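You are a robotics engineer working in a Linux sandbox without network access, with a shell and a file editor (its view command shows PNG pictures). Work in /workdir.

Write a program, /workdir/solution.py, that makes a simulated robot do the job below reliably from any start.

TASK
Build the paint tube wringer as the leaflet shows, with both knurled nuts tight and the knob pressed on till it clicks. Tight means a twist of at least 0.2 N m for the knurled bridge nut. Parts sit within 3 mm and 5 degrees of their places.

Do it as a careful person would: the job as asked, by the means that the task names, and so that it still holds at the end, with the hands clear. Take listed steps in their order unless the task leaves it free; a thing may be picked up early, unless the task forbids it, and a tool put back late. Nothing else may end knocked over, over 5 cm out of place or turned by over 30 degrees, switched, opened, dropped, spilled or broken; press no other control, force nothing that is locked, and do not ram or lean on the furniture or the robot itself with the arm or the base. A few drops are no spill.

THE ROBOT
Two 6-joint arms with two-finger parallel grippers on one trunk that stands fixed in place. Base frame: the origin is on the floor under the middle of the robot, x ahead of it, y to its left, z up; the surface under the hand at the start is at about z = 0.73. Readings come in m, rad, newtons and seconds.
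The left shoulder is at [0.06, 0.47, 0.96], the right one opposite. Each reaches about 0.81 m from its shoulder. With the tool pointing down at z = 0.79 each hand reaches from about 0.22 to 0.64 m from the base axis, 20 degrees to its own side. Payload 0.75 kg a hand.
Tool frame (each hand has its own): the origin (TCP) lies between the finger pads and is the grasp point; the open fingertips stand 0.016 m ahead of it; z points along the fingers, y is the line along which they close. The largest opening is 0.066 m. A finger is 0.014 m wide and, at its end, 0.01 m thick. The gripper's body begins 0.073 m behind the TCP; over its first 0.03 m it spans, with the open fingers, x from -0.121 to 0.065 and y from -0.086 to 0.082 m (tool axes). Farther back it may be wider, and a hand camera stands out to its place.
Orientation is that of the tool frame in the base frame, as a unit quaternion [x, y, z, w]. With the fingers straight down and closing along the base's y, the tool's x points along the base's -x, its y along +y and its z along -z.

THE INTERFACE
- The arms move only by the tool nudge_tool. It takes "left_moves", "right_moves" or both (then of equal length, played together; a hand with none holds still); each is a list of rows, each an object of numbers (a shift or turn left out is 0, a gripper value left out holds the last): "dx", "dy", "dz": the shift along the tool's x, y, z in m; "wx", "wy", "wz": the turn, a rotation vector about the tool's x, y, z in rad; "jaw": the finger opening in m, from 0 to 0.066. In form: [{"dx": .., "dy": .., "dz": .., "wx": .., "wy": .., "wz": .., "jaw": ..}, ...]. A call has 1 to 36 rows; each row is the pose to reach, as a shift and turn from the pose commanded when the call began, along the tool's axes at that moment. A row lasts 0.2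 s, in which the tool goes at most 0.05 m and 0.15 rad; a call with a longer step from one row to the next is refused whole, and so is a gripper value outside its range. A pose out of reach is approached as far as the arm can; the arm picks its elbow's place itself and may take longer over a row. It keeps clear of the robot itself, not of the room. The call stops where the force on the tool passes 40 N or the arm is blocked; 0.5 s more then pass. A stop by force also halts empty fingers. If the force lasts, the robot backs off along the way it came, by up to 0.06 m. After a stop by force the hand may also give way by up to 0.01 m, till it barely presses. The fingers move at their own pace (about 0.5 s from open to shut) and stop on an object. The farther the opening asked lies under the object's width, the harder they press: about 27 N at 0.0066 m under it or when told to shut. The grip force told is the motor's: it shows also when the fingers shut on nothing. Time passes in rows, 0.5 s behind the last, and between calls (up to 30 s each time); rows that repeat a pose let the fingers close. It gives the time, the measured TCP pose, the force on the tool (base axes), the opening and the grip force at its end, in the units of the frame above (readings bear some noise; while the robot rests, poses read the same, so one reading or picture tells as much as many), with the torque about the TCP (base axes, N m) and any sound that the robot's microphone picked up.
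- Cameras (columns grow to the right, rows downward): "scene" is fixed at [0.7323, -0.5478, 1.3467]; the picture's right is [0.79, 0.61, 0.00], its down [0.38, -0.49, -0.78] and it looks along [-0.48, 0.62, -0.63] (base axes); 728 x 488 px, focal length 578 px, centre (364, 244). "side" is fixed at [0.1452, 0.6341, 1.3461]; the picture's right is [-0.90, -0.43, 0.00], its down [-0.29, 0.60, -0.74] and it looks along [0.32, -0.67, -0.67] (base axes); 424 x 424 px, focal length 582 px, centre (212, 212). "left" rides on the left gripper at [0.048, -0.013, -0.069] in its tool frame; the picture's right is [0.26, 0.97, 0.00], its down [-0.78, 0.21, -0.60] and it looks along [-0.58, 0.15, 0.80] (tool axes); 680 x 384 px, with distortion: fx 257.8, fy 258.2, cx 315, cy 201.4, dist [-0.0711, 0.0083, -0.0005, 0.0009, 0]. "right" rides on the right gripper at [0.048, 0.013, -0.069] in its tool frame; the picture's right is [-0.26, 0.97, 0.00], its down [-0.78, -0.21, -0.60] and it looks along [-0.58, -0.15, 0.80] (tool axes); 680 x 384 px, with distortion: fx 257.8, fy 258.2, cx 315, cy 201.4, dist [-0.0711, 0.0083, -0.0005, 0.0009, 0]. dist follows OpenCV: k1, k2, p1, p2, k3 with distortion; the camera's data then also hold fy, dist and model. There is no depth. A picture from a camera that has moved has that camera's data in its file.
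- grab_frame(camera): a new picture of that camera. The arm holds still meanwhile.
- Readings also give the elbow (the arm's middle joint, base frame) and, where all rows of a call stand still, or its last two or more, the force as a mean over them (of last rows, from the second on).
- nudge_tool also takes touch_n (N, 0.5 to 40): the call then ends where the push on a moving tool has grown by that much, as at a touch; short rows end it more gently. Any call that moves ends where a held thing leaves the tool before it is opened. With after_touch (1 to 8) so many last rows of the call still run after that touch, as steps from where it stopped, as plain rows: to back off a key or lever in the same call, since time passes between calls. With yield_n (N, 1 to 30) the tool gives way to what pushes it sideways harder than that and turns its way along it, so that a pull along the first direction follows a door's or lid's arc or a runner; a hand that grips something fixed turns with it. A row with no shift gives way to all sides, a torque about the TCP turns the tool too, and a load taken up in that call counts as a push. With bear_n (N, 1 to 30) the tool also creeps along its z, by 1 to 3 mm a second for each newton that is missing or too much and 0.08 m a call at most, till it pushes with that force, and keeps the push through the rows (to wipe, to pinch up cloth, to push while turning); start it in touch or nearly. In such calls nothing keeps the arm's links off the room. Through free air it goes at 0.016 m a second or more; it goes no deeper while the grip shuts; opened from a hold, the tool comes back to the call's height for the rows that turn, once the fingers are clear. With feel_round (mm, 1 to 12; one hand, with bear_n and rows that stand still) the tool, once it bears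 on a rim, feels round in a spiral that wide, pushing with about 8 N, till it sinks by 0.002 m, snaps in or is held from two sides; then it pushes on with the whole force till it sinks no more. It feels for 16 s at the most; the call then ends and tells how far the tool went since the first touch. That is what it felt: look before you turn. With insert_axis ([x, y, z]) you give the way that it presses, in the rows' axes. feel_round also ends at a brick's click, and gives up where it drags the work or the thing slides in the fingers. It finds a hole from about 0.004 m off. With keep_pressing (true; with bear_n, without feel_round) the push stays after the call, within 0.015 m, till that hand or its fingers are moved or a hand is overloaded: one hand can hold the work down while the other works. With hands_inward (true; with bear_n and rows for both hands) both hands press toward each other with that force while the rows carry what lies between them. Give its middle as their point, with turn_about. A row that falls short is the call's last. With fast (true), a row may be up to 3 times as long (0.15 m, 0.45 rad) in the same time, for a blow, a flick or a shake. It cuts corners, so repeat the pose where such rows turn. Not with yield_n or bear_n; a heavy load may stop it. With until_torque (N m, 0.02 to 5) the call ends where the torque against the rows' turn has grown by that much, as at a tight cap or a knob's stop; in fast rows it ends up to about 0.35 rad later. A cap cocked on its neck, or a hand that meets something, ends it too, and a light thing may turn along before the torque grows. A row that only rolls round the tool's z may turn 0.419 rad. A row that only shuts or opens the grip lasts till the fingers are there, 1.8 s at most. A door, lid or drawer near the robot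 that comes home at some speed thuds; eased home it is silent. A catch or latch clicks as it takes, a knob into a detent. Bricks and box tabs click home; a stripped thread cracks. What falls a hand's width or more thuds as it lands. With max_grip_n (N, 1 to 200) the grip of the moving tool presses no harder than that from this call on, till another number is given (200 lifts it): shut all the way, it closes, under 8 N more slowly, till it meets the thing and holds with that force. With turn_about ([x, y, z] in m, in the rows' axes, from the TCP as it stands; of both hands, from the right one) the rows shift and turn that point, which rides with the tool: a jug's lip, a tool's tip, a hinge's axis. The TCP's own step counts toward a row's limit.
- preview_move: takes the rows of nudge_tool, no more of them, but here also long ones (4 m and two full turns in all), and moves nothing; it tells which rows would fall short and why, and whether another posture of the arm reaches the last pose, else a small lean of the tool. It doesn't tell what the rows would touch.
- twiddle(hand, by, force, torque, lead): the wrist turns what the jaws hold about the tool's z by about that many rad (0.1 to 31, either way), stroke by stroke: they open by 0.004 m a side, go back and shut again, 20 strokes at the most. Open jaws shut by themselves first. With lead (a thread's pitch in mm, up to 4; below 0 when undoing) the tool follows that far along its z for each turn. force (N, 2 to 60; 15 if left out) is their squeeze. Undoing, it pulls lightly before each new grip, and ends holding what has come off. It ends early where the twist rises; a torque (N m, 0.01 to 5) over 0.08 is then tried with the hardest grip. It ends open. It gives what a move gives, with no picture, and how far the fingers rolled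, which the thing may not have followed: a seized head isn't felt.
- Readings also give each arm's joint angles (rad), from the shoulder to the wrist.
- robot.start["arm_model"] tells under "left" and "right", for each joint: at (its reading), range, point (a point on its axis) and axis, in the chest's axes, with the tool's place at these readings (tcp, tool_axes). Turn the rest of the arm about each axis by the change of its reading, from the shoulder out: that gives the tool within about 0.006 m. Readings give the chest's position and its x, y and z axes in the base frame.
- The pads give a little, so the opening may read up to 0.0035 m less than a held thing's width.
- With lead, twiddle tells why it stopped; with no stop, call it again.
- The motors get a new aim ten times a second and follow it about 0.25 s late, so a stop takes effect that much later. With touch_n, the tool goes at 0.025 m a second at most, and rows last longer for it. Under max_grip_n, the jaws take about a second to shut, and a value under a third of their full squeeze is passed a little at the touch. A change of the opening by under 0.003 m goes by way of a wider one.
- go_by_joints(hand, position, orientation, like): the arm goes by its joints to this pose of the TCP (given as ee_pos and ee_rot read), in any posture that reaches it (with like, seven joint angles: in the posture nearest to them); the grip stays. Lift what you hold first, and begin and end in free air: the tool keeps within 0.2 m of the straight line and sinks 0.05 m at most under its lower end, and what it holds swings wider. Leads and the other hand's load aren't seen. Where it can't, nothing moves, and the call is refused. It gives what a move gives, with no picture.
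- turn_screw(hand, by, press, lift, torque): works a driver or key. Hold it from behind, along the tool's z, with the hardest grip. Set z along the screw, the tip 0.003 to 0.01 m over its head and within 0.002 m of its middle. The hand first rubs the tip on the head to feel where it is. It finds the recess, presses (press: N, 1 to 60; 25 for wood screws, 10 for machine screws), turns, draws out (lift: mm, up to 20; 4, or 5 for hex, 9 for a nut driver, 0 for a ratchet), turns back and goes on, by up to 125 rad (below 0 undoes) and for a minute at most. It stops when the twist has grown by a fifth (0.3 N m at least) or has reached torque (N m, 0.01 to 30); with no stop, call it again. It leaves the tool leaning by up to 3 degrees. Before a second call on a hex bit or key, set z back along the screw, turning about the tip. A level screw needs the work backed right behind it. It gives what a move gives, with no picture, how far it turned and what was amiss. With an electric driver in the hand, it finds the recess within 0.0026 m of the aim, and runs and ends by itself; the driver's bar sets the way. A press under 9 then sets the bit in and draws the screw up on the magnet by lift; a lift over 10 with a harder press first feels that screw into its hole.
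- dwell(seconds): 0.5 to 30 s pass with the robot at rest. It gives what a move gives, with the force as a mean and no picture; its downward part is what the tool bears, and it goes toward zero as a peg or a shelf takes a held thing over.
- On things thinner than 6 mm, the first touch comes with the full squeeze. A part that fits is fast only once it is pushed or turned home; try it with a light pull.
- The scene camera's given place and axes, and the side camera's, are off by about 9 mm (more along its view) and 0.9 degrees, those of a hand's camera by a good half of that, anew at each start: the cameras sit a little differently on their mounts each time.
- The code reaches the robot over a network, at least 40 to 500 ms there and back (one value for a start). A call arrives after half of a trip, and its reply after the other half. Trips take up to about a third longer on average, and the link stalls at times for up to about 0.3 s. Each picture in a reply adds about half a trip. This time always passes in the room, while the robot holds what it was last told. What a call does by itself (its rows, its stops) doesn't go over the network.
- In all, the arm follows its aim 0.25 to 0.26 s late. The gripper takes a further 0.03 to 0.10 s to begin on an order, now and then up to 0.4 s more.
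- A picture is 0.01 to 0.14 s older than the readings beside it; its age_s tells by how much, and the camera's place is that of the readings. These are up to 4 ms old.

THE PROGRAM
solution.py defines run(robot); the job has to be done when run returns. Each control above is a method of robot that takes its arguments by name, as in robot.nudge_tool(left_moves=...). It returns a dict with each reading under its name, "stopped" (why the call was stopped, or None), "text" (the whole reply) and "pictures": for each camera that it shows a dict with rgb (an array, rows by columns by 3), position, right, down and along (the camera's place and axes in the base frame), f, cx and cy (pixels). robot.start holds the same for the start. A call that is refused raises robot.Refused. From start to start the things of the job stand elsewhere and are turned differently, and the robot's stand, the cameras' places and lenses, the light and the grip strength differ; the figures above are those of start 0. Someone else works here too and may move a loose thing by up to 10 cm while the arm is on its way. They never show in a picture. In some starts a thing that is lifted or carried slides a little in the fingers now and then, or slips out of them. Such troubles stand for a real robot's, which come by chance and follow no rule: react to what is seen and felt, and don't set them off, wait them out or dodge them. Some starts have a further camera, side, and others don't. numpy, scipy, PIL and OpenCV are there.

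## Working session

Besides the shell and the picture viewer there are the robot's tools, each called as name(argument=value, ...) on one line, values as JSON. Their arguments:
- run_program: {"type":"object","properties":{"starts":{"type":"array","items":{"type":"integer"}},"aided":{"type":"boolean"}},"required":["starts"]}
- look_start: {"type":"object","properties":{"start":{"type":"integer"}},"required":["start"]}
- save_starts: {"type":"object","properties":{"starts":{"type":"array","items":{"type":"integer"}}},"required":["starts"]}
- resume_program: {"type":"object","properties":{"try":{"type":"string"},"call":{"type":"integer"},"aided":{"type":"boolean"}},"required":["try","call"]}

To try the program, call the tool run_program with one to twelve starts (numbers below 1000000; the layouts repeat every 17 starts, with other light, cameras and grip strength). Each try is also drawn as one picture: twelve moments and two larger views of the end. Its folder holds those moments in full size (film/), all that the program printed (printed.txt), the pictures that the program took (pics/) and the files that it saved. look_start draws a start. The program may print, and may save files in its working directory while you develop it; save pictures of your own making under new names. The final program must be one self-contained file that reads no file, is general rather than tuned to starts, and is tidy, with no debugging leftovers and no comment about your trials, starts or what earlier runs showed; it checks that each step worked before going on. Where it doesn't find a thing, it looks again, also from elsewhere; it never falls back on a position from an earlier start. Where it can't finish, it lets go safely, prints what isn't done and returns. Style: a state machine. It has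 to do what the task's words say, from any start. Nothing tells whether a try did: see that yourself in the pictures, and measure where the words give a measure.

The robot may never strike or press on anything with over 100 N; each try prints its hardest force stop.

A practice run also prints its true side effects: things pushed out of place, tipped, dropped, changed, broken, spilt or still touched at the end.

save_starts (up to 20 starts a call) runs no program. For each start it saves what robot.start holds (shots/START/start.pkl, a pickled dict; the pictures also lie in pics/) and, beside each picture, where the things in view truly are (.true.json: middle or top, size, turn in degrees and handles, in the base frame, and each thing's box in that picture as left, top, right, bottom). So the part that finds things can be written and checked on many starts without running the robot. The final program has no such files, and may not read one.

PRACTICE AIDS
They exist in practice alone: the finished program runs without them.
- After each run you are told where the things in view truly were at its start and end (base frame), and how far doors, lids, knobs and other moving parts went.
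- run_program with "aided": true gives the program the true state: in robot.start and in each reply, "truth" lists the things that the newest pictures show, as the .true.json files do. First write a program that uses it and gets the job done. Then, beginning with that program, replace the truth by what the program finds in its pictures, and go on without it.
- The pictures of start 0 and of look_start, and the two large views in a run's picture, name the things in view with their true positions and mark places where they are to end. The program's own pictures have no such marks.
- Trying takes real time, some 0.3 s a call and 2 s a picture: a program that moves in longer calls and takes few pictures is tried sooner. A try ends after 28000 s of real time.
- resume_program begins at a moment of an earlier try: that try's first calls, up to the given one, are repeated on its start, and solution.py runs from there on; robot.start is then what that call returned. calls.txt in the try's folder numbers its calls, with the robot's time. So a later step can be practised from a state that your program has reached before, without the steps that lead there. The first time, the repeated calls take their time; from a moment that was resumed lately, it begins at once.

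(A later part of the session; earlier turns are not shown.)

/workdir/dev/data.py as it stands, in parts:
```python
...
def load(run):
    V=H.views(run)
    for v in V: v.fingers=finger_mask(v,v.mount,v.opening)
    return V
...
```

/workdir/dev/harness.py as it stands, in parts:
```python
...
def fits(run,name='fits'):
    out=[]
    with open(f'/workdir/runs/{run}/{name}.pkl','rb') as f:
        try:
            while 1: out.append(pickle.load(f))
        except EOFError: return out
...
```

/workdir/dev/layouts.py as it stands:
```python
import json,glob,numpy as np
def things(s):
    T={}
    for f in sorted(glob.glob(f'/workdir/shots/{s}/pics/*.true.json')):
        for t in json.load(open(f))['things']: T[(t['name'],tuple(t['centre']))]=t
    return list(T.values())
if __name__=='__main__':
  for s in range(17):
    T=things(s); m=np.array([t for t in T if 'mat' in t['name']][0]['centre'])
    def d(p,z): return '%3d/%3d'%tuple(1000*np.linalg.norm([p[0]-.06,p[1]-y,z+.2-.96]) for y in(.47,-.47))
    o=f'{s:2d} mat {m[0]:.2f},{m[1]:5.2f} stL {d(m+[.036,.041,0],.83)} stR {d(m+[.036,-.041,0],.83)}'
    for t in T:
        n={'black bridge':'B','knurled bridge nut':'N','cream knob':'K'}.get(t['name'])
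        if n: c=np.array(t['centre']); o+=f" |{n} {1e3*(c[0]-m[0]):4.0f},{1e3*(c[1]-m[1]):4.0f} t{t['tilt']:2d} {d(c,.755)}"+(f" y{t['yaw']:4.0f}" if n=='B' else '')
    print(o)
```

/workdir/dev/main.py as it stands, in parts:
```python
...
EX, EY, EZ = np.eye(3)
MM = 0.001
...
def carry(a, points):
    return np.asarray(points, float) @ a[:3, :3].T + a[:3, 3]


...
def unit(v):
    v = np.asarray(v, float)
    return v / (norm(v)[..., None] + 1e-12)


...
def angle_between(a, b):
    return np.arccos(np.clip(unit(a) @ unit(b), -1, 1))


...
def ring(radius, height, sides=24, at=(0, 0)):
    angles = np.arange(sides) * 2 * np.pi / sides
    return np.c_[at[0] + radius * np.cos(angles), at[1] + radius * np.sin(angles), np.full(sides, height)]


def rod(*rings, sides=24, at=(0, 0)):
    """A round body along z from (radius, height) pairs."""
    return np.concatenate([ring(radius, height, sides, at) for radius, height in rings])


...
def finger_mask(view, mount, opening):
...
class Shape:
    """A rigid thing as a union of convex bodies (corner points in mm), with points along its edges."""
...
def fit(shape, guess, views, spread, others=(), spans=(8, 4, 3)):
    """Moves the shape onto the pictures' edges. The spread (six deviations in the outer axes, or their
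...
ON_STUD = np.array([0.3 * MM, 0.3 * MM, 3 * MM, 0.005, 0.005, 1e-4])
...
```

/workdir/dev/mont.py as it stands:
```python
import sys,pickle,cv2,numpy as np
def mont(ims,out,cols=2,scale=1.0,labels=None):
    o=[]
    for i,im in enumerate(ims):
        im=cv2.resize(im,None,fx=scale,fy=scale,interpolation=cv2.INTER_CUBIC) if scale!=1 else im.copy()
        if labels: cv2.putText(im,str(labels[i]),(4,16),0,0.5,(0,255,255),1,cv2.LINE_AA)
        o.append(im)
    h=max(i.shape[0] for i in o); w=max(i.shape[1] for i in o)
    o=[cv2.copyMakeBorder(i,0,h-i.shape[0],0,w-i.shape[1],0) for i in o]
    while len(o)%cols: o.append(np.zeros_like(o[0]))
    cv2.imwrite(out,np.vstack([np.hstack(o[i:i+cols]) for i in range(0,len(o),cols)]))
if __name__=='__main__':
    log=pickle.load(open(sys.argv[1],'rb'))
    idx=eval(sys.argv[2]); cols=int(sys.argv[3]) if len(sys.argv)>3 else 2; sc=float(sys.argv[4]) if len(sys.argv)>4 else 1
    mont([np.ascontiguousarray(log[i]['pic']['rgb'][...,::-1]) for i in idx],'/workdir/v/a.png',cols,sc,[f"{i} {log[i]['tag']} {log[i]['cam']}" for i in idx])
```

```bash
cd /workdir && sed -n 183,353p runs/042_start78/log.txt | cut -c1-140
```

```text
191 == state 191 start_nut left nut t=413.8
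191 plan 11.7 left <88.1,-34.7,22.6 y1 t13> None
195 measure left nut [-0.1 -0.0 0.2|0.1 0.2 -0.2] 0.681
198   settle [0.334 -0.525 0.863] 0.632
198 at grip left nut [-0.3 0.5 -0.9|0.1 0.1 -0.0] [-6.2 3.6 2]
201 load left nut [0.1 0.5 -1.0|-0.2 0.0 0.0] 0.567 0.578 0.0272
201 lay left nut <-105.0,-37.5,-0.0 y-45 t0>
204 load left nut [-0.0 0.0 -0.1|0.2 -0.1 0.0] 0.573 0.582 0.0272
207 laid [1.2 -2.2 2.4|-0.1 -0.3 -0.2] [-1.9 2.6 2.2]
210 plan -0.0903 left <-102.5,-41.1,19.0 y135 t10> <35.3,41.6,102.0 y-44 t10>
213 measure left nut [-1.1 -1.4 0.3|-0.3 -0.0 -0.3] 0.692
216   settle [0.274 0.166 -0.126] 0.324
216 at grip left nut [-0.3 -0.1 0.1|-0.3 -0.1 0.0] [0.8 -1.2 0.8]
219 load left nut [0.3 0.5 -2.3|-0.7 0.2 0.0] 0.746 0.749 0.0263
223 load left nut [0.0 -0.0 -0.1|0.0 0.0 0.0] 0.699 0.642 0.0263
223 frame [0.3 -0.1 -0.1|0.0 -0.0 -0.2] 0.659
224 slide 18.3 [-0.656 0.836 16.8] [-2.6 1.5 -0.1]
224   settle [0.654 -0.838 0] 1.06
225 slide 14.8 [0.853 0.978 14.2] [-0.7 0.1 0.7]
225   settle [-0.855 -0.975 0] 1.3
226   settle [-0.389 0.175 0.451] 0.426
227 slide 12.8 [0.677 0.00587 12.2] [0 -0.8 0.6]
227   settle [-0.677 -0.00394 0] 0.677
228   settle [-0.664 0.044 0.111] 0.665
229   settle [-0.649 -0.0891 0.124] 0.655
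230   settle [-0.288 -0.163 0.0762] 0.331
231 slide 10.8 [-0.163 -0.23 11.8] [0.6 -1.6 1.6]
231   settle [0.164 0.229 0] 0.282
232 slide 8.8 [-0.343 -0.961 8.33] [0 -0.8 1]
232   settle [0.346 0.96 0] 1.02
233 slide 6.8 [-0.244 -0.962 8.23] [0.1 0.5 6.2]
233   settle [0.246 0.961 0] 0.992
234 slide 4.8 [-0.244 -0.963 8.13] [-1.7 0.2 9]
235 slide 2.8 [-0.0943 -0.985 8.17] [-2.6 0.8 9.8]
235   wiggle
237 slide 1.8 [0.0895 -1.13 7.96] [-4.9 3.2 7.9]
237   wiggle
239 slide 0.8 [0.143 -1.14 7.71] [-3.7 1.5 9.3]
240 load left nut [0.0 -0.0 -0.7|0.1 0.0 0.0] 0.72 0.662 0.0262
240 frame [0.0 0.3 -0.1|0.0 -0.0 0.0] 0.638
240 threaded [0.559 -0.477 8.41] 0.417
242 load left nut [-0.1 0.0 0.4|0.2 0.2 0.0] 0.722 0.653 0.026
242 frame [-3.1 2.5 -0.1|0.0 -0.0 3.4] 0.631
243 slide 18.3 [-2.22 0.735 8.04] [7.8 -1.7 -11.8]
243   settle [2.25 -0.606 0] 2.33
244   settle [2.2 -0.403 -0.15] 2.23
245 slide 16.3 [-1.91 0.574 8.05] [-2.2 0.7 -3]
245   settle [1.94 -0.464 0] 1.99
246   settle [1.97 -0.35 0.0267] 2
247 slide 14.3 [-1.85 0.457 8.02] [-4.5 3.5 -0.3]
247   settle [1.87 -0.35 0] 1.9
248   settle [-0.675 0.665 -0.0337] 0.948
249 slide 12.3 [0.851 -0.752 7.87] [-2.9 2.5 4.3]
249   settle [-0.893 0.702 0] 1.14
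250   settle [-0.981 0.749 0.00944] 1.23
251 slide 10.3 [0.993 -0.884 8.02] [-4.7 3.1 0.4]
251   settle [-1.04 0.826 0] 1.33
252   settle [-1.04 0.826 0] 1.33
253 slide 8.3 [1.09 -0.891 7.92] [-3 2.5 3.9]
253   settle [-1.14 0.827 0] 1.41
254   settle [-1.04 0.826 -0.0999] 1.33
255 slide 6.3 [0.993 -0.884 8.02] [-2.8 2.2 2.7]
255   settle [-1.04 0.826 0] 1.33
256   settle [-1.14 0.827 0.0999] 1.41
257 slide 4.3 [1.17 -0.941 7.8] [-2.6 2.2 7.2]
257   wiggle
259 slide 3.3 [1.23 -1.02 7.86] [-4 1.1 3.7]
259   wiggle
261 slide 2.3 [1.52 -1.14 7.55] [-3.7 1.4 5.3]
262 load left nut [-0.0 -0.0 -0.7|-0.1 -0.0 -0.0] 0.717 0.724 0.026
262 frame [1.0 0.9 -0.1|0.0 -0.0 -0.5] 0.633
262 threaded [0.715 -0.459 8.61] 0.552
264 load left nut [-0.1 -0.0 0.3|0.1 0.2 0.0] 0.688 0.64 0.026
264 frame [-3.0 1.8 0.0|0.1 0.0 3.2] 0.585
265 slide 18.3 [-0.438 -0.243 8.18] [8.9 -5.3 -12.5]
265   settle [1.21 0.37 0] 1.26
266   settle [1.41 0.368 -0.0997] 1.45
267 slide 16.3 [-0.664 -0.0544 8.23] [-0.6 0 -6.3]
267   settle [1.45 0.205 0] 1.47
268   settle [1.33 0.239 -0.0171] 1.35
269 slide 14.3 [-0.51 -0.0696 8.18] [-1.2 -0.5 -1.3]
269   settle [1.3 0.204 0] 1.31
270   settle [1.12 0.215 -0.0701] 1.14
271 slide 12.3 [-0.35 -0.145 8.14] [-3.3 -0.3 1.6]
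271   settle [1.13 0.263 0] 1.16
272   settle [1.06 0.32 -0.161] 1.11
273 slide 10.3 [0.325 -0.309 8.22] [-3.8 0.7 -0.7]
273   settle [0.441 0.356 0] 0.567
274 slide 8.3 [0.425 -0.317 8.32] [-6.1 2 1.7]
274   settle [0.34 0.354 0] 0.491
275 slide 6.3 [0.525 -0.328 8.32] [-7.6 2.3 2.1]
276 slide 4.3 [1.83 -0.252 8.3] [-7.5 2.4 2.9]
276   wiggle
278 slide 3.3 [4.74 -0.734 8.54] [-3.7 -0.2 -0.1]
279 load left nut [-0.1 0.1 0.1|-0.3 -0.1 -0.0] 0.755 0.737 0.0256
279 frame [2.5 2.6 -0.1|0.0 -0.0 -2.5] 0.615
279 threaded [0.84 -0.59 8.59] 1.08
281 load left nut [-0.1 0.0 0.6|0.2 0.0 0.0] 0.724 0.726 0.0256
281 frame [-3.6 1.6 -0.0|0.0 0.0 4.3] 0.533
282 slide 18.3 [0.419 1.35 8.55] [12.3 -6.8 -14.5]
282   settle [-1.03 -1.5 -1.39e-14] 1.82
283   settle [-0.802 -1.68 -0.0794] 1.86
284 slide 16.3 [-0.36 1.74 8.83] [5.7 -4 -9.5]
284   settle [-0.203 -1.78 -1.39e-14] 1.8
285   settle [0.217 -2.02 -0.0826] 2.04
286 slide 14.3 [-0.647 2.01 8.72] [3.4 -0.7 -11.8]
286   settle [0.117 -2.02 0] 2.02
287   settle [0.0125 -1.91 -0.0205] 1.91
288 slide 12.3 [-0.489 1.88 8.71] [1.3 0.8 -3.7]
288   settle [-0.0581 -1.9 0] 1.9
289   settle [-0.162 -1.8 -0.0216] 1.81
290 slide 10.3 [-0.231 1.72 8.81] [-1.3 2.5 0]
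290   settle [-0.334 -1.78 0] 1.81
291   settle [-0.355 -1.75 -0.0173] 1.78
292 slide 8.3 [-0.214 1.69 8.93] [-3.1 2.9 -2.7]
292   settle [-0.356 -1.75 -1.39e-14] 1.78
293   settle [-0.477 -1.71 -0.0175] 1.78
294 slide 6.3 [0.245 1.75 9.07] [-4.3 3.4 -1]
295 slide 4.3 [0.327 1.69 8.96] [-4.1 4.4 2.7]
295   wiggle
297 slide 3.3 [3.25 0.254 9.03] [0 2.1 -1.7]
297   wiggle
299 slide 2.3 [3.62 0.0612 9.22] [-3.1 2.1 -5.2]
300 load left nut [-0.2 0.0 0.6|-0.1 -0.1 0.0] 0.761 0.766 0.0259
300 frame [1.9 3.0 -0.2|0.0 -0.0 -1.7] 0.586
300 threaded [0.891 -0.703 8.76] 1.86
302 load left nut [0.0 -0.1 0.2|0.5 -0.1 0.0] 0.713 0.727 0.0255
302 frame [-2.2 2.5 0.0|0.0 0.0 3.8] 0.498
303 slide 18.3 [-0.521 2.3 8.7] [13.3 -6.5 -12.1]
303   settle [0.768 -1.39 0] 1.59
304   settle [0.774 -1.24 -0.093] 1.46
305 slide 16.3 [-0.598 2.18 9.03] [6.1 -1.9 -13.7]
305   settle [0.823 -1.26 0] 1.51
306   settle [1.02 -1.26 -0.0009] 1.63
307 slide 14.3 [-0.548 2.1 8.9] [1.6 -0.7 -8.1]
307   settle [0.76 -1.19 0] 1.41
308   settle [0.734 -1.15 -0.12] 1.36
309 slide 12.3 [0.994 0.552 9.36] [2.5 -0.9 -12.3]
309   settle [-1.02 0.0765 0] 1.02
310   settle [-1.12 -0.0237 0.0999] 1.12
311   settle [-1.22 -0.12 0.0973] 1.23
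312   settle [-1.03 -0.0681 0.0685] 1.04
313 slide 10.3 [1.05 0.648 9.31] [4.6 -1.2 -9.5]
313   settle [-1.06 -0.0272 0] 1.06
314   settle [-0.685 -0.282 -0.0407] 0.741
315   settle [-0.161 -0.934 -0.12] 0.948
316   settle [0.291 -1.05 -0.0783] 1.09
317 slide 8.3 [0.00869 1.96 9.4] [3.4 -0.3 -8]
317   settle [0.188 -1.15 0] 1.16
318   settle [0.166 -1.11 -0.0163] 1.12
319   settle [0.163 -1.11 -0.0203] 1.12
320   settle [0.217 -1.13 -0.0769] 1.15
321 slide 6.3 [-0.0393 1.84 9.48] [-1.2 1.5 -9]
322 slide 4.3 [-0.0226 1.81 9.49] [-2.3 1.9 -6.9]
322   wiggle
324 slide 3.3 [1.64 1.34 9.51] [-0.3 0.5 -6.3]
324   wiggle
326 slide 2.3 [2.27 1.07 9.97] [-2.2 2 -7.7]
326   wiggle
328 slide 1.3 [4.34 0.035 10.8] [1.1 0 -6.3]
329 load left nut [-0.3 0.1 1.6|-0.1 -0.2 -0.0] 0.763 0.732 0.026
329 frame [2.2 3.7 -0.2|0.0 -0.0 -2.1] 0.585
329 threaded [0.998 -0.81 9.14] 2.3
331 load left nut [0.0 -0.1 0.6|0.4 -0.2 0.0] 0.663 0.683 0.0261
331 frame [0.2 5.0 0.0|0.0 0.0 3.8] 0.423
332 slide 18.3 [-0.182 3.99 9.29] [12.6 -5.6 -12.1]
333 load left nut [-0.4 -0.0 1.3|0.0 0.0 -0.0] 0.727 0.751 0.026
333 frame [-0.8 4.7 -0.1|0.0 -0.0 0.4] 0.632
333 threaded [0.761 -0.396 8.65] 1.14
333 TROUBLE the left nut does not go into its place
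333 == state 333 recover left nut t=680.2
```

```bash
cd /workdir && grep -nE "== state|TROUBLE|!! [^s]" runs/042_start76/log.txt | cut -c1-150; n=$(grep -n "run_nut_down left" runs/042_start76/log.txt | head -1 | cut -d: -f1); sed -n "$((n-8)),$((n+75))p" runs/042_start76/log.txt | cut -c1-140
```

```text
16:70 == state 70 lower_in steel roller t=185.5
75:115 == state 115 lower_in brass roller t=273.8
126:157 == state 157 lower_in bridge t=331.1
214:223 == state 223 start_nut left nut t=432.9
270:275 == state 275 run_nut_down left nut t=508.4
640:821 TROUBLE the left nut does not run down its stud
641:821 == state 821 recover left nut t=1235.6
655:852 == state 852 start_nut left nut t=1322.7
660:863 == state 863 run_nut_down left nut t=1362.6
668:868 == state 868 tighten_nut left nut t=1367.6
702:908 == state 908 start_nut right nut t=1417.7
732:935 == state 935 run_nut_down right nut t=1465.2
1165:1540 TROUBLE the right nut does not run down its stud
1166:1540 == state 1540 recover right nut t=2255.8
1177:1571 == state 1571 start_nut right nut t=2342.5
1182:1582 == state 1582 run_nut_down right nut t=2377.9
1187:1584 == state 1584 tighten_nut right nut t=2379.1
1220:1624 == state 1624 press_on knob t=2430.0
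1258:1658 !! heard: snap
1262:1662 == state 1662 finish  t=2489.5
266 slide 8.8 [-0.497 -0.243 7.62] [0.7 0.1 0.8]
266   settle [0.497 0.241 0] 0.553
267 slide 6.8 [-0.687 0.229 6.44] [-0.9 0.4 5.3]
268 load left nut [-0.2 -0.1 -0.0|0.1 -0.1 -0.0] 0.699 0.7 0.0262
268 frame [-0.1 0.1 0.0|0.0 -0.0 0.1] 0.639
268 threaded [-0.4 0.0979 6.74] 0.769
272   settle [1.14 -0.298 -2.39] 1.18
273   settle [-0.448 -0.319 0.894] 0.55
275 == state 275 run_nut_down left nut t=508.4
275 arc 44 20
276 stroke 1.89 6 [-1.2 0.2 0.1|0.3 -0.0 0.0] 25.8 0.08 False
277 stroke 3.78 5.7 [-0.4 1.3 0.1|0.3 -0.1 0.7] 25.7 0.07 False
278 stroke 5.67 5.4 [0.2 0.3 0.0|-0.1 -0.2 0.2] 25.7 0.05 False
279 stroke 5.8 5.38 [0.2 0.2 0.1|-0.0 -0.0 0.7] 25.7 0.06 False
283   settle [-0.838 0.144 -1.63] 0.85
286 stroke 1.89 5.08 [-1.4 0.3 -0.1|0.1 0.5 0.2] 25.9 0.07 False
287 stroke 3.78 4.77 [-0.5 1.7 -0.1|0.2 -0.0 0.7] 25.9 0.1 False
288 stroke 5.67 4.47 [0.4 0.5 -0.3|-0.1 -0.3 0.0] 25.9 0.03 False
289 stroke 5.8 4.45 [0.5 0.3 -0.4|0.0 -0.2 0.8] 25.9 0.04 False
290 frame [0.1 0.2 0.0|-0.0 -0.0 0.1] 0.702
290 measure left nut [0.0 -0.1 1.2|0.0 0.0 0.0] 0.436
294   settle [-1.6 1.62 -2.13] 2.28
295   settle [-0.153 0.391 -0.287] 0.42
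298 stroke 1.89 4.15 [-0.6 0.0 -0.1|0.4 0.1 0.3] 25.8 0.05 False
299 stroke 3.78 3.85 [-0.2 0.7 0.0|-0.0 -0.2 0.6] 25.8 0.08 False
300 stroke 5.67 3.55 [0.7 0.1 0.2|-0.1 -0.2 0.4] 25.8 0.05 False
301 stroke 5.8 3.53 [0.7 0.1 0.3|-0.1 -0.4 0.3] 25.8 0.01 False
305   settle [-0.642 -0.394 -1.94] 0.753
306   settle [-0.236 -0.539 -1.08] 0.589
309 stroke 1.89 3.23 [-0.6 0.2 0.5|-0.0 0.5 0.1] 25.7 0.05 False
310 stroke 3.78 2.93 [-0.1 0.9 0.5|-0.0 0.3 0.5] 25.7 0.05 False
311 stroke 5.67 2.63 [0.4 0.3 0.2|0.0 -0.1 0.2] 25.7 0.05 False
312 stroke 5.8 2.6 [0.4 0.2 0.3|-0.1 -0.0 0.0] 25.7 0.06 False
313 frame [0.0 0.0 0.0|-0.0 -0.0 -0.0] 0.68
313 measure left nut [-0.1 -0.1 -0.4|0.0 -0.0 0.0] 0.413
317   settle [1.13 -0.137 -0.62] 1.14
318   settle [0.231 -0.933 -0.876] 0.961
319   settle [-0.575 -0.276 -1.19] 0.638
322 stroke 1.89 2.3 [-0.4 -0.1 -0.3|0.0 0.4 0.1] 25.9 0.09 False
323 stroke 3.78 2 [-0.2 0.9 0.0|-0.0 0.2 0.6] 25.9 0.1 False
324 stroke 5.67 1.7 [0.4 0.4 -0.3|-0.0 0.1 -0.1] 25.9 0 False
325 stroke 5.8 1.68 [0.4 0.2 -0.2|-0.1 0.1 0.2] 25.9 0.05 False
329   settle [0.672 -0.365 -0.809] 0.765
332 stroke 1.89 1.38 [-0.8 -0.2 -0.2|0.0 0.6 0.2] 25.8 0.08 False
333 stroke 3.78 1.08 [-0.1 1.0 0.1|-0.0 0.4 0.7] 25.8 0.12 False
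334 stroke 4.86 0.907 [0.2 0.7 -0.0|-0.1 0.2 0.3] 25.8 0.09 False
335 stroke 4.99 0.886 [0.5 0.7 0.1|-0.2 0.3 0.4] 25.8 0.08 False
336 stroke 5.13 0.864 [0.5 0.6 0.0|-0.2 0.0 0.3] 25.8 0.06 False
337 stroke 5.27 0.843 [0.5 0.4 0.0|-0.0 0.1 0.3] 25.8 0.04 False
338 stroke 5.4 0.821 [0.5 0.4 0.1|-0.2 0.1 0.4] 25.8 0.09 False
339 stroke 5.54 0.8 [0.4 0.3 0.1|-0.2 -0.1 0.4] 25.8 0.08 False
340 stroke 5.67 0.778 [0.4 0.0 0.1|0.0 0.1 0.2] 25.8 0.04 False
341 stroke 5.8 0.757 [0.3 0.0 0.1|-0.2 -0.2 0.3] 25.8 0.06 False
342 frame [-0.0 0.0 0.0|-0.0 -0.0 -0.0] 0.671
342 measure left nut [0.1 -0.1 0.3|0.0 0.0 -0.0] 0.408
346   settle [1.35 0.0563 -1.08] 1.35
347   settle [0.509 -0.741 -1.1] 0.899
350 stroke 0.135 0.735 [0.0 -0.1 -0.0|0.1 -0.0 0.2] 25.9 0.04 False
351 stroke 0.27 0.714 [0.1 0.0 0.1|0.1 -0.0 0.2] 25.9 0.03 False
352 stroke 0.405 0.692 [-0.1 -0.1 -0.1|-0.1 0.1 0.1] 25.9 0.04 False
353 stroke 0.54 0.671 [-0.2 0.0 0.0|-0.1 -0.0 0.1] 25.9 0.04 False
354 stroke 0.675 0.649 [-0.1 -0.1 0.1|-0.3 0.0 0.4] 25.9 0.04 False
355 stroke 0.81 0.628 [-0.0 -0.0 -0.0|-0.2 0.2 0.0] 25.9 0.06 False
356 stroke 0.945 0.606 [-0.0 0.1 -0.2|-0.1 0.4 0.1] 25.9 0.03 False
357 stroke 1.08 0.585 [-0.2 0.1 0.1|-0.0 0.6 0.1] 25.9 0.08 False
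358 stroke 1.21 0.563 [-0.3 0.2 0.0|-0.2 0.4 0.4] 25.9 0.12 False
359 stroke 1.35 0.542 [-0.0 0.2 0.1|0.0 0.4 0.1] 25.9 0.1 False
360 stroke 1.48 0.52 [-0.0 0.2 0.0|0.0 0.3 0.4] 25.9 0.08 False
361 stroke 1.62 0.499 [-0.1 0.1 0.1|0.1 0.4 0.2] 25.9 0.1 False
362 stroke 1.75 0.477 [-0.2 0.2 0.1|0.1 0.1 0.6] 25.9 0.12 False
363 stroke 1.89 0.456 [-0.2 0.3 -0.0|-0.0 0.4 0.5] 25.9 0.09 False
364 stroke 2.02 0.434 [-0.0 0.5 -0.3|-0.2 0.2 0.6] 25.9 0.06 False
365 stroke 2.16 0.413 [0.0 0.3 -0.2|-0.0 0.6 0.5] 25.9 0.06 False
366 stroke 2.29 0.391 [-0.1 0.4 -0.1|-0.1 0.3 0.6] 25.9 0.06 False
367 stroke 2.43 0.37 [0.1 0.1 -0.1|-0.1 0.5 0.4] 25.9 0.09 False
368 stroke 2.56 0.348 [0.0 0.2 -0.1|-0.2 0.1 0.4] 25.9 0.04 False
369 stroke 2.7 0.327 [-0.1 0.3 0.0|0.0 0.3 0.6] 25.9 0.04 False
370 stroke 2.83 0.305 [-0.1 0.3 -0.1|0.0 0.5 0.4] 25.9 0.07 False
371 stroke 2.97 0.284 [-0.1 0.4 -0.1|-0.1 0.3 0.6] 25.9 0.05 False
372 stroke 3.1 0.262 [0.0 0.5 0.1|-0.1 0.2 0.4] 25.9 0.07 False
373 stroke 3.24 0.241 [0.1 0.4 -0.0|0.1 0.3 0.6] 25.9 0.09 False
374 stroke 3.38 0.219 [0.1 0.4 -0.1|-0.1 0.2 0.8] 25.9 0.09 False
375 stroke 3.51 0.198 [0.3 0.4 -0.1|-0.2 0.2 0.6] 25.9 0.14 False
376 stroke 3.64 0.177 [0.1 0.6 -0.1|-0.0 0.1 0.9] 25.9 0.17 False
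```

```bash
cd /workdir && sed -n "346,668p" runs/042_start76/log.txt | grep -vE "settle|stroke.*False" | cut -c1-140 | head -120
```

```text
378 stroke 3.92 0.134 [0.4 0.9 -0.2|0.0 0.1 1.4] 25.9 0.36 True
379 frame [0.3 -0.1 0.0|-0.0 -0.0 0.1] 0.724
379 measure left nut [-0.2 -0.4 0.3|0.0 -0.1 -0.0] 0.511
387 stroke 0.405 0.0691 [-0.2 -0.4 0.1|-0.3 0.6 0.9] 25.7 0.34 True
388 frame [-0.4 -0.3 0.0|0.0 0.0 -0.2] 0.773
388 measure left nut [-0.1 0.3 0.6|-0.1 -0.0 0.0] 0.571
399 stroke 0.54 -0.0169 [-0.2 -1.2 0.0|-0.3 0.5 0.4] 26.3 0.23 True
400 frame [-0.0 0.2 0.0|0.0 0.0 0.1] 0.778
400 measure left nut [0.0 0.1 0.4|-0.0 -0.0 0.0] 0.55
408 stroke 0.405 -0.0813 [0.3 -1.7 -0.3|-0.4 0.5 0.9] 26.1 0.29 True
409 frame [-0.1 -0.0 0.0|0.0 0.0 -0.1] 0.75
409 measure left nut [-0.1 0.2 -0.3|-0.0 -0.0 0.0] 0.573
417 stroke 0.405 -0.146 [-0.2 -0.4 -0.0|-0.3 0.7 1.0] 25.8 0.37 True
418 frame [-0.0 0.1 0.0|0.0 0.0 0.1] 0.775
418 measure left nut [-0.1 0.1 0.2|-0.0 -0.0 0.0] 0.56
426 stroke 0.405 -0.21 [0.6 -2.2 -0.2|-0.5 0.5 0.9] 25.8 0.31 True
427 frame [-0.1 -0.1 0.0|0.0 -0.0 -0.1] 0.762
427 measure left nut [-0.1 0.2 0.3|-0.0 -0.0 0.0] 0.542
439 stroke 0.945 -0.361 [-1.8 -3.0 -0.2|-0.2 0.7 0.6] 25.9 0.38 True
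440 frame [0.1 1.0 0.1|-0.0 0.0 0.0] 0.776
440 measure left nut [-0.2 -0.3 -0.4|0.1 -0.0 0.0] 0.476
449 stroke 0.54 -0.447 [-0.1 -0.8 -0.1|-0.4 0.4 0.9] 25.9 0.29 True
450 frame [-0.2 -0.8 0.0|0.0 0.0 0.2] 0.802
450 measure left nut [0.1 0.1 1.1|-0.0 0.0 0.0] 0.525
458 stroke 0.405 -0.511 [0.2 -1.5 0.2|-0.3 0.5 0.8] 25.8 0.29 True
459 frame [-0.0 0.0 0.0|0.0 0.0 -0.2] 0.767
459 measure left nut [-0.0 0.2 -0.3|-0.0 -0.0 0.0] 0.545
467 stroke 0.405 -0.575 [-0.3 -1.3 0.0|-0.4 0.5 0.8] 25.8 0.3 True
468 frame [0.0 0.1 0.0|0.0 0.0 -0.0] 0.773
468 measure left nut [-0.1 0.2 0.0|-0.0 -0.0 0.0] 0.559
474 stroke 0.135 -0.597 [0.0 0.3 0.1|-0.2 0.3 0.5] 26.3 0.18 True
475 frame [-0.1 0.3 -0.0|0.0 -0.0 0.0] 0.735
475 measure left nut [0.0 -0.1 -0.4|0.0 -0.0 -0.0] 0.631
481 stroke 0.135 -0.618 [-0.2 0.1 -0.1|-0.1 0.2 0.7] 26.7 0.18 True
482 frame [0.0 0.0 -0.0|0.0 -0.0 -0.0] 0.729
482 measure left nut [-0.1 -0.0 -0.2|0.0 -0.0 -0.0] 0.606
488 stroke 0.135 -0.64 [-0.3 0.3 -0.1|-0.3 0.4 0.6] 26.6 0.2 True
489 frame [0.1 0.0 -0.0|0.0 -0.0 -0.0] 0.738
489 measure left nut [0.0 -0.1 0.2|0.0 -0.0 -0.0] 0.628
495 stroke 0.135 -0.661 [0.0 -0.3 0.0|-0.1 0.4 0.4] 26.6 0.22 True
496 frame [-0.0 0.0 -0.0|0.0 -0.0 -0.1] 0.727
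496 measure left nut [-0.1 -0.1 -0.2|0.0 -0.0 0.0] 0.6
504 stroke 0.405 -0.726 [-0.2 -0.9 -0.1|-0.3 0.5 0.7] 25.8 0.3 True
505 frame [-0.1 -0.4 0.0|0.0 0.0 -0.0] 0.778
505 measure left nut [-0.1 0.3 0.7|-0.0 -0.0 0.0] 0.508
513 stroke 0.405 -0.79 [-0.2 -0.9 -0.1|-0.4 0.6 0.5] 25.6 0.29 True
514 frame [-0.0 0.0 0.0|0.0 0.0 0.0] 0.78
514 measure left nut [-0.1 0.2 0.4|-0.0 -0.0 0.0] 0.568
523 stroke 0.54 -0.876 [-0.4 -0.4 0.1|-0.4 0.5 0.9] 26.4 0.33 True
524 frame [-0.0 0.0 0.0|0.0 0.0 0.2] 0.798
524 measure left nut [0.1 0.2 -0.2|-0.0 0.0 -0.0] 0.523
535 stroke 0.54 -0.962 [-0.3 0.3 0.0|-0.3 0.5 0.9] 26.2 0.3 True
536 frame [-0.0 0.1 0.0|0.0 0.0 -0.0] 0.795
536 measure left nut [-0.0 0.3 0.0|-0.0 -0.0 0.0] 0.525
548 stroke 0.54 -1.05 [-0.3 -1.0 -0.1|-0.5 0.8 0.8] 25.9 0.36 True
549 frame [-0.1 0.0 0.0|0.0 0.0 0.0] 0.773
549 measure left nut [0.0 0.1 0.2|-0.0 0.0 -0.0] 0.556
558 stroke 0.54 -1.13 [0.1 -1.0 0.1|-0.1 0.8 0.7] 25.8 0.38 True
559 frame [-0.0 0.0 0.0|0.0 0.0 -0.0] 0.793
559 measure left nut [0.0 0.1 0.3|-0.0 0.0 -0.0] 0.548
568 stroke 0.54 -1.22 [-0.7 -0.3 -0.1|-0.1 0.7 1.0] 26.2 0.35 True
569 frame [-0.0 1.0 0.1|-0.0 0.0 0.1] 0.783
569 measure left nut [-0.1 -0.3 -0.9|0.1 -0.0 -0.0] 0.55
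578 stroke 0.54 -1.31 [0.2 -0.6 0.1|-0.4 0.8 1.2] 25.9 0.32 True
579 frame [-0.1 -0.7 0.0|0.0 0.0 -0.1] 0.786
579 measure left nut [0.1 0.2 0.9|-0.0 0.0 0.0] 0.535
588 stroke 0.54 -1.39 [-0.3 -0.3 -0.4|-0.1 0.5 0.8] 26.1 0.35 True
589 frame [-0.0 0.1 0.0|0.0 0.0 -0.0] 0.788
589 measure left nut [-0.0 0.2 -0.2|-0.0 -0.0 0.0] 0.552
598 stroke 0.54 -1.48 [-0.4 0.5 -0.1|-0.4 0.7 1.0] 25.9 0.39 True
599 frame [-0.0 0.0 0.1|0.0 0.0 -0.0] 0.782
599 measure left nut [-0.0 0.2 -0.2|-0.0 -0.0 0.0] 0.557
605 stroke 0.135 -1.5 [0.2 0.0 0.0|-0.2 0.3 0.9] 26.4 0.27 True
606 frame [-0.1 0.3 -0.0|0.0 -0.0 -0.1] 0.734
606 measure left nut [-0.0 -0.0 -0.0|0.0 -0.0 -0.0] 0.611
616 stroke 0.54 -1.59 [-0.3 -0.6 -0.3|-0.3 0.7 0.8] 26.3 0.43 True
617 frame [0.0 -0.4 0.0|0.0 0.0 0.1] 0.792
617 measure left nut [0.0 0.2 0.4|-0.0 -0.0 0.0] 0.56
626 stroke 0.135 -1.61 [0.1 -0.1 -0.1|-0.2 0.4 0.7] 26.2 0.31 True
627 frame [-0.0 0.4 -0.0|0.0 -0.0 -0.1] 0.732
627 measure left nut [-0.0 -0.1 -0.4|0.0 -0.0 0.0] 0.595
633 stroke 0.135 -1.63 [-0.1 0.3 -0.1|-0.5 0.5 0.5] 26.4 0.27 True
634 frame [-0.0 0.1 -0.0|0.0 -0.0 -0.1] 0.718
634 measure left nut [0.0 -0.1 -0.0|0.0 -0.0 -0.0] 0.624
641 stroke 0.27 -1.67 [0.4 -0.9 -0.0|-0.3 0.6 0.4] 26.4 0.22 True
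642 frame [0.0 -0.0 0.0|0.0 0.0 -0.2] 0.734
642 measure left nut [-0.1 0.1 0.2|0.0 -0.0 -0.0] 0.588
648 stroke 0.135 -1.69 [-0.0 0.0 -0.2|-0.1 0.6 0.5] 26.5 0.26 True
649 frame [-0.1 0.2 -0.0|0.0 -0.0 0.1] 0.733
649 measure left nut [-0.1 -0.0 -0.3|0.0 -0.0 -0.0] 0.619
655 stroke 0.135 -1.71 [-0.1 0.1 -0.2|-0.2 0.2 0.7] 26.5 0.27 True
656 frame [0.0 -0.0 -0.0|0.0 -0.0 -0.1] 0.728
656 measure left nut [-0.0 -0.0 0.3|0.0 -0.0 -0.0] 0.627
665 stroke 0.54 -1.8 [-0.1 -2.4 0.0|-0.3 0.4 0.7] 25.5 0.39 True
666 frame [0.0 -0.4 0.0|0.0 0.0 0.1] 0.782
666 measure left nut [-0.1 0.2 0.6|-0.0 -0.0 0.0] 0.549
672 stroke 0.135 -1.82 [0.1 0.1 -0.3|-0.1 0.6 0.5] 26.3 0.25 True
673 frame [-0.0 0.4 -0.0|0.0 -0.0 -0.1] 0.729
673 measure left nut [0.0 -0.0 -0.4|0.0 -0.0 -0.0] 0.617
679 stroke 0.135 -1.84 [0.2 -0.1 -0.0|-0.2 0.4 0.5] 26.3 0.28 True
680 frame [-0.0 0.1 -0.0|0.0 -0.0 -0.1] 0.734
680 measure left nut [0.0 -0.1 0.1|0.0 -0.0 0.0] 0.612
687 stroke 0.27 -1.89 [0.0 -0.8 0.2|-0.5 0.3 0.5] 26.3 0.17 True
688 frame [-0.0 -0.1 0.0|0.0 -0.0 -0.0] 0.752
688 measure left nut [-0.1 0.2 0.0|-0.0 -0.0 0.0] 0.571
694 stroke 0.135 -1.91 [0.0 0.1 -0.1|-0.2 0.6 0.6] 26.2 0.23 True
695 frame [0.0 0.2 -0.0|0.0 -0.0 0.0] 0.728
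695 measure left nut [0.0 -0.1 -0.0|0.0 -0.0 -0.0] 0.613
701 stroke 0.135 -1.93 [-0.1 0.3 -0.1|-0.1 0.5 0.5] 26.2 0.27 True
702 frame [-0.0 -0.0 -0.0|0.0 -0.0 -0.1] 0.733
702 measure left nut [-0.0 0.0 -0.0|-0.0 -0.0 0.0] 0.611
708 stroke 0.135 -1.95 [0.0 -0.0 -0.0|-0.1 0.7 0.5] 26.2 0.25 True
709 frame [-0.0 0.1 -0.0|-0.0 -0.0 -0.0] 0.729
709 measure left nut [-0.0 -0.1 -0.0|0.0 -0.0 -0.0] 0.618
716 stroke 0.135 -1.97 [-0.3 0.3 -0.0|-0.3 0.4 0.5] 26.5 0.26 True
717 frame [-0.0 -0.1 0.0|-0.0 -0.0 0.1] 0.738
717 measure left nut [0.0 -0.1 0.1|0.0 -0.0 -0.0] 0.617
723 stroke 0.135 -1.99 [-0.2 0.3 -0.0|-0.2 0.5 0.8] 26.1 0.28 True
724 frame [0.0 -0.0 0.0|0.0 -0.0 -0.0] 0.732
724 measure left nut [0.0 -0.1 -0.1|-0.0 -0.0 -0.0] 0.612
```

```bash
cd /workdir/dev && python3 - <<'E'
from data import *
F=H.fits('042_start76')
print([(f[0],round((f[3][2,3]-.083)*1e3,1),round(f[4],2)) for f in F if f[1]=='NUT' and 260<f[0]<1625][::3])
E
cat ov.py; python3 ov.py 042_start76 "[379,409,475,883]" 3
```

```text
[(268, np.float64(6.8), np.float64(0.7)), (313, np.float64(3.4), np.float64(0.66)), (388, np.float64(2.0), np.float64(0.62)), (418, np.float64(2.1), np.float64(0.61)), (450, np.float64(2.9), np.float64(0.58)), (475, np.float64(2.0), np.float64(0.69)), (496, np.float64(1.7), np.float64(0.65)), (524, np.float64(2.4), np.float64(0.57)), (559, np.float64(2.7), np.float64(0.6)), (589, np.float64(2.2), np.float64(0.61)), (617, np.float64(2.2), np.float64(0.61)), (642, np.float64(1.9), np.float64(0.64)), (666, np.float64(2.4), np.float64(0.6)), (688, np.float64(2.1), np.float64(0.62)), (709, np.float64(1.9), np.float64(0.67)), (731, np.float64(2.0), np.float64(0.67)), (754, np.float64(2.3), np.float64(0.65)), (778, np.float64(1.9), np.float64(0.69)), (803, np.float64(1.9), np.float64(0.66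)), (868, np.float64(1.4), np.float64(0.78)), (908, np.float64(0.4), np.float64(0.53)), (919, np.float64(-64.1), np.float64(0.55)), (934, np.float64(7.8), np.float64(0.57)), (976, np.float64(4.5), np.float64(0.68)), (1057, np.float64(1.9), np.float64(0.51)), (1086, np.float64(2.1), np.float64(0.58)), (1118, np.float64(2.3), np.float64(0.51)), (1147, np.float64(2.0), np.float64(0.56)), (1175, np.float64(2.1), np.float64(0.53)), (1204, np.float64(2.4), np.float64(0.56)), (1236, np.float64(2.2), np.float64(0.53)), (1267, np.float64(1.8), np.float64(0.53)), (1298, np.float64(2.0), np.float64(0.53)), (1329, np.float64(1.9), np.float64(0.53)), (1358, np.float64(2.1), np.float64(0.52)), (1390, np.float64(2.1), np.float64(0.5)), (1416, np.float64(2.0), np.float64(0.54)), (1440, np.float64(2.4), np.float64(0.55)), (1471, np.float64(2.5), np.float64(0.56)), (1497, np.float64(2.2), np.float64(0.53)), (1527, np.float64(2.5), np.float64(0.55)), (1584, np.float64(1.1), np.float64(0.76)), (1624, np.float64(0.3), np.float64(0.53))]
from data import *
import main
run=sys.argv[1]; calls=eval(sys.argv[2]); zoom=float(sys.argv[3]) if len(sys.argv)>3 else 1; F=H.fits(run); ims=[]
for c in calls:
    v=H.load(f'/workdir/runs/{run}/views/{c:04d}.pkl'); v.fingers=finger_mask(v,v.mount,v.opening); best={}
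    for n,name,g,p,s,place in F:
        if n==c and (name not in best or s>best[name][1]): best[name]=(v.place@inverse(place)@p,s)
    items=[(getattr(main,k),p) for k,(p,s) in best.items()]; items.sort(key=lambda i:i[0] is FRAME)
    if not items: ims.append(np.ascontiguousarray(v.rgb[...,::-1])); continue
    cen=None if zoom>1 else v.place[:3,3]+v.place[:3,:3]@v.rays(np.array([340.,192]))*.1
    im=overlay(v,items,(680,384),zoom=zoom,centre=cen); cv2.putText(im,f'{c} '+' '.join(f'{k[:3]} {s:.2f}' for k,(p,s) in best.items()),(4,14),0,.5,(0,255,255)); ims.append(im)
mont(ims,'/workdir/v/a.png',2)Traceback (most recent call last):
  File "/workdir/dev/ov.py", line 5, in <module>
    v=H.load(f'/workdir/runs/{run}/views/{c:04d}.pkl'); v.fingers=finger_mask(v,v.mount,v.opening); best={}
  File "/workdir/dev/harness.py", line 33, in load
    with open(name,'rb') as f: return U(f).load()
         ~~~~^^^^^^^^^^^
FileNotFoundError: [Errno 2] No such file or directory: '/workdir/runs/042_start76/views/0883.pkl'
```

```bash
cd /workdir/dev && python3 ov.py 042_start76 "[379,450,475,868]" 3; python3 - <<'E'
from data import *
job=H.load('/workdir/runs/042_start76/state_275.pkl')
for a in job.bench.arms: print(a.side,a.model.values*1e3)
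for c in (313,379,450,475,868,908,1057,1584):
    v=H.load(f'/workdir/runs/042_start76/views/{c:04d}.pkl'); print(c,v.side,v.located)
E
grep -c unlocated ../runs/042_start76/log.txt
```

```text
left [ -2.3   3.7   5.3  30.5  -7.5 -47.2   3.5  -0.7  -1.5   2.9  -7.5  -6.7  -6.9  -0.9   1.6   1.3  -9.1  -0.5]
right [  7.3   6.   -4.5 -64.6 -22.8 -14.6  -6.   -4.8  -3.6  -4.3  -5.8  13.    2.8   2.2   2.6   3.6   3.1  -0.3]
313 left True
379 left True
450 left True
475 left True
868 left True
908 left True
1057 left True
1584 left True
2
```

View /workdir/v/a.png

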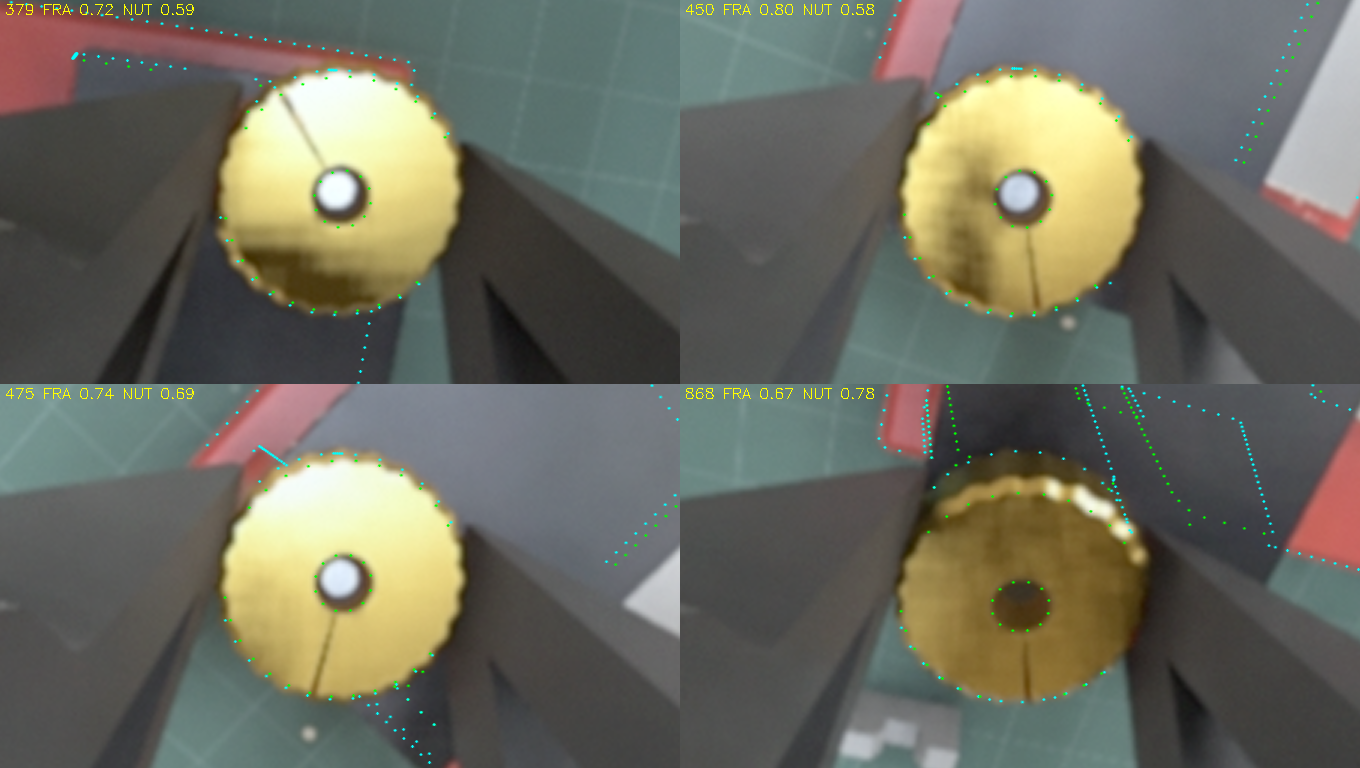

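```bash
cd /workdir/dev && cat > nb.py <<'E'
# line-of-sight depth bias and on-stud height bias for seated nuts, by model
from data import *
import main,os,re,pickle
def build(r,rt,zb,zc,zt,h,step=2.0): return Shape([rod((r,zb),(r,zc),(rt,zt),sides=32), rod((6.5,0),(6.5,4),sides=16)],[(ring(h,zt,12),EZ),(ring(3.2,0,12),-EZ)],step=step)
def collect():
  D=[]
  for r in sorted(glob.glob('/workdir/runs/04[1-9]_*')):
    run=r.split('/')[-1]; F=H.fits(run); on=False; k=0
    for l in open(r+'/log.txt'):
        w=l.split()
        if len(w)<3: continue
        if w[1]=='==': on='tighten_nut' in l; k=0
        if w[1]=='stroke' and w[-1]=='True' and float(w[3])<0.3 and float(w[-2])>.3: on=True
        if on and w[1]=='measure' and 'nut' in l and k<2:
            c=int(w[0]); f=f'{r}/views/{c:04d}.pkl'
            if not os.path.exists(f): continue
            v=H.load(f)
            if v.opening>.032 : continue
            v.fingers=finger_mask(v,v.mount,v.opening); fs=[f for f in F if f[0]==c and f[1]=='NUT'][0]; v.place=fs[5]
            g=fs[2].copy(); g[2,3]=.083; D.append((run,c,v,g)); k+=1; v.soft; v.rgb=None
  return D
D=collect()
el=np.array([np.degrees(angle_between(v.place[:3,3]-carry(g,[0,0,.012]),EZ)) for _,_,v,g in D])
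bins=[(0,12),(12,25),(25,40),(40,55),(55,90)]
print('n',[((el>=a)&(el<b)).sum() for a,b in bins])
def ev(sh):
    o=[]
    for run,c,v,g in D:
        p,s=fit(sh,g,[v],ON_STUD,(),(10,6,3))
        q,t=fit(sh,g,[v],np.array([3*MM]*3+[.01,.01,1e-4]),(),(10,6,3))
        o.append(((p[2,3]-.083)*1e3,(q-g)[:3,3]@unit(v.place[:3,3]-g[:3,3])*1e3,t))
    o=np.array(o)
    return ' | '.join(f'{o[k,0].mean():4.1f}±{o[k,0].std():.1f} {o[k,1].mean():4.1f}±{o[k,1].std():.1f} {o[k,2].mean():.2f}' for k in ((el>=a)&(el<b) for a,b in bins) if k.any())
if __name__=='__main__':
  for m in eval(sys.argv[1]): print(m,ev(build(*m)),flush=True)
E
python3 nb.py "[(13.85,13.15,4,13.2,14,3.2),(13.5,12.9,4,13.2,14,3.1),(13.7,13.0,4,13.2,14,3.1),(13.85,12.9,4,13.2,14,3.1),(13.85,12.9,4.8,13.0,14,3.1),(13.85,12.7,4.8,13.0,14,3.1),(13.7,12.8,4.8,13.0,14,3.1),(13.85,13.15,4.8,13.2,14,3.2)]"
```

```text
n [np.int64(4), np.int64(9), np.int64(22), np.int64(14), np.int64(28)]
(13.85, 13.15, 4, 13.2, 14, 3.2)  0.5±0.3 -1.1±0.6 0.63 |  0.9±0.9  0.5±0.5 0.57 | -0.1±0.3 -0.1±0.4 0.71 | -0.1±0.2 -0.5±0.3 0.71 | -0.0±0.2 -1.9±0.5 0.71
(13.5, 12.9, 4, 13.2, 14, 3.1)  1.6±0.3  1.1±0.7 0.65 |  1.4±1.1  2.5±1.3 0.59 |  0.4±0.4  1.3±0.3 0.76 |  0.1±0.2  0.7±0.3 0.77 |  0.1±0.2 -0.9±0.6 0.79
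(13.7, 13.0, 4, 13.2, 14, 3.1)  1.0±0.4 -0.4±0.7 0.63 |  1.3±1.0  1.3±0.7 0.57 |  0.2±0.3  0.8±0.3 0.71 |  0.0±0.2  0.3±0.4 0.70 | -0.0±0.2 -1.2±0.5 0.69
(13.85, 12.9, 4, 13.2, 14, 3.1)  0.9±0.9  0.5±1.1 0.61 |  1.1±0.7  0.8±1.0 0.56 |  0.2±0.3  0.7±0.3 0.72 |  0.0±0.2  0.5±0.5 0.70 |  0.0±0.2 -0.6±0.5 0.68
(13.85, 12.9, 4.8, 13.0, 14, 3.1)  1.0±0.8  0.3±1.2 0.60 |  1.2±0.8  1.0±1.0 0.57 |  0.4±0.3  1.2±0.3 0.77 |  0.1±0.2  1.1±0.3 0.79 |  0.0±0.2  0.4±0.5 0.80
(13.85, 12.7, 4.8, 13.0, 14, 3.1)  1.4±1.1  0.5±1.5 0.58 |  1.5±0.7  1.5±1.2 0.55 |  0.5±0.3  1.6±0.3 0.76 |  0.2±0.2  1.5±0.3 0.78 |  0.1±0.2  0.7±0.5 0.78
(13.7, 12.8, 4.8, 13.0, 14, 3.1)  1.7±0.8  1.3±1.0 0.61 |  1.6±0.9  1.7±1.0 0.57 |  0.6±0.4  2.0±0.3 0.77 |  0.1±0.3  1.8±0.3 0.79 |  0.0±0.2  1.0±0.5 0.79
(13.85, 13.15, 4.8, 13.2, 14, 3.2)  0.6±0.2 -0.9±0.5 0.62 |  1.0±0.9  0.7±0.6 0.57 |  0.0±0.3  0.5±0.3 0.73 | -0.1±0.2  0.5±0.3 0.77 | -0.0±0.2 -0.0±0.5 0.78
```

```bash
cd /workdir/dev && sed -i 's/^def build(r,rt,zb,zc,zt,h,step=2.0): return Shape(\[rod((r,zb),/def build(r,rt,zb,zc,zt,h,step=2.0): return Shape([rod((rt,4),(r,zb),/' nb.py && python3 nb.py "[(13.85,13.15,4.8,13.2,14,3.2),(13.9,13.25,4.8,13.2,14,3.2),(13.85,13.3,4.8,13.2,14,3.2),(13.8,13.25,4.8,13.3,14,3.2),(13.8,13.15,4.8,13.2,14,3.2),(13.85,13.2,4.9,13.2,14,3.25)]"
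```

```text
n [np.int64(4), np.int64(9), np.int64(22), np.int64(14), np.int64(28)]
(13.85, 13.15, 4.8, 13.2, 14, 3.2)  0.6±0.2 -0.9±0.5 0.62 |  1.0±0.9  0.7±0.6 0.57 |  0.0±0.3  0.5±0.3 0.73 | -0.1±0.2  0.5±0.3 0.77 | -0.0±0.2 -0.4±0.5 0.77
(13.9, 13.25, 4.8, 13.2, 14, 3.2)  0.3±0.1 -1.4±0.6 0.64 |  0.8±0.8  0.4±0.4 0.57 | -0.1±0.3  0.2±0.4 0.72 | -0.1±0.2  0.1±0.2 0.77 | -0.0±0.2 -0.7±0.5 0.76
(13.85, 13.3, 4.8, 13.2, 14, 3.2)  0.3±0.2 -0.7±0.6 0.67 |  0.8±0.8  0.8±0.9 0.59 | -0.2±0.3 -0.2±0.5 0.73 | -0.1±0.2 -0.0±0.2 0.80 |  0.0±0.2 -1.1±0.5 0.84
(13.8, 13.25, 4.8, 13.3, 14, 3.2)  0.0±0.3 -1.2±0.7 0.67 |  0.8±0.9  0.8±0.7 0.58 | -0.1±0.3  0.5±0.4 0.69 | -0.1±0.2  0.4±0.2 0.73 | -0.0±0.2 -0.9±0.6 0.73
(13.8, 13.15, 4.8, 13.2, 14, 3.2)  0.6±0.2 -0.9±0.6 0.64 |  1.0±0.9  0.8±0.6 0.57 |  0.1±0.3  0.7±0.4 0.72 | -0.0±0.2  0.6±0.2 0.76 | -0.0±0.2 -0.3±0.5 0.76
(13.85, 13.2, 4.9, 13.2, 14, 3.25)  0.4±0.2 -1.1±0.7 0.64 |  0.9±0.9  0.6±0.5 0.57 | -0.0±0.3  0.5±0.4 0.72 | -0.1±0.2  0.5±0.2 0.76 | -0.0±0.2 -0.7±0.6 0.75
```

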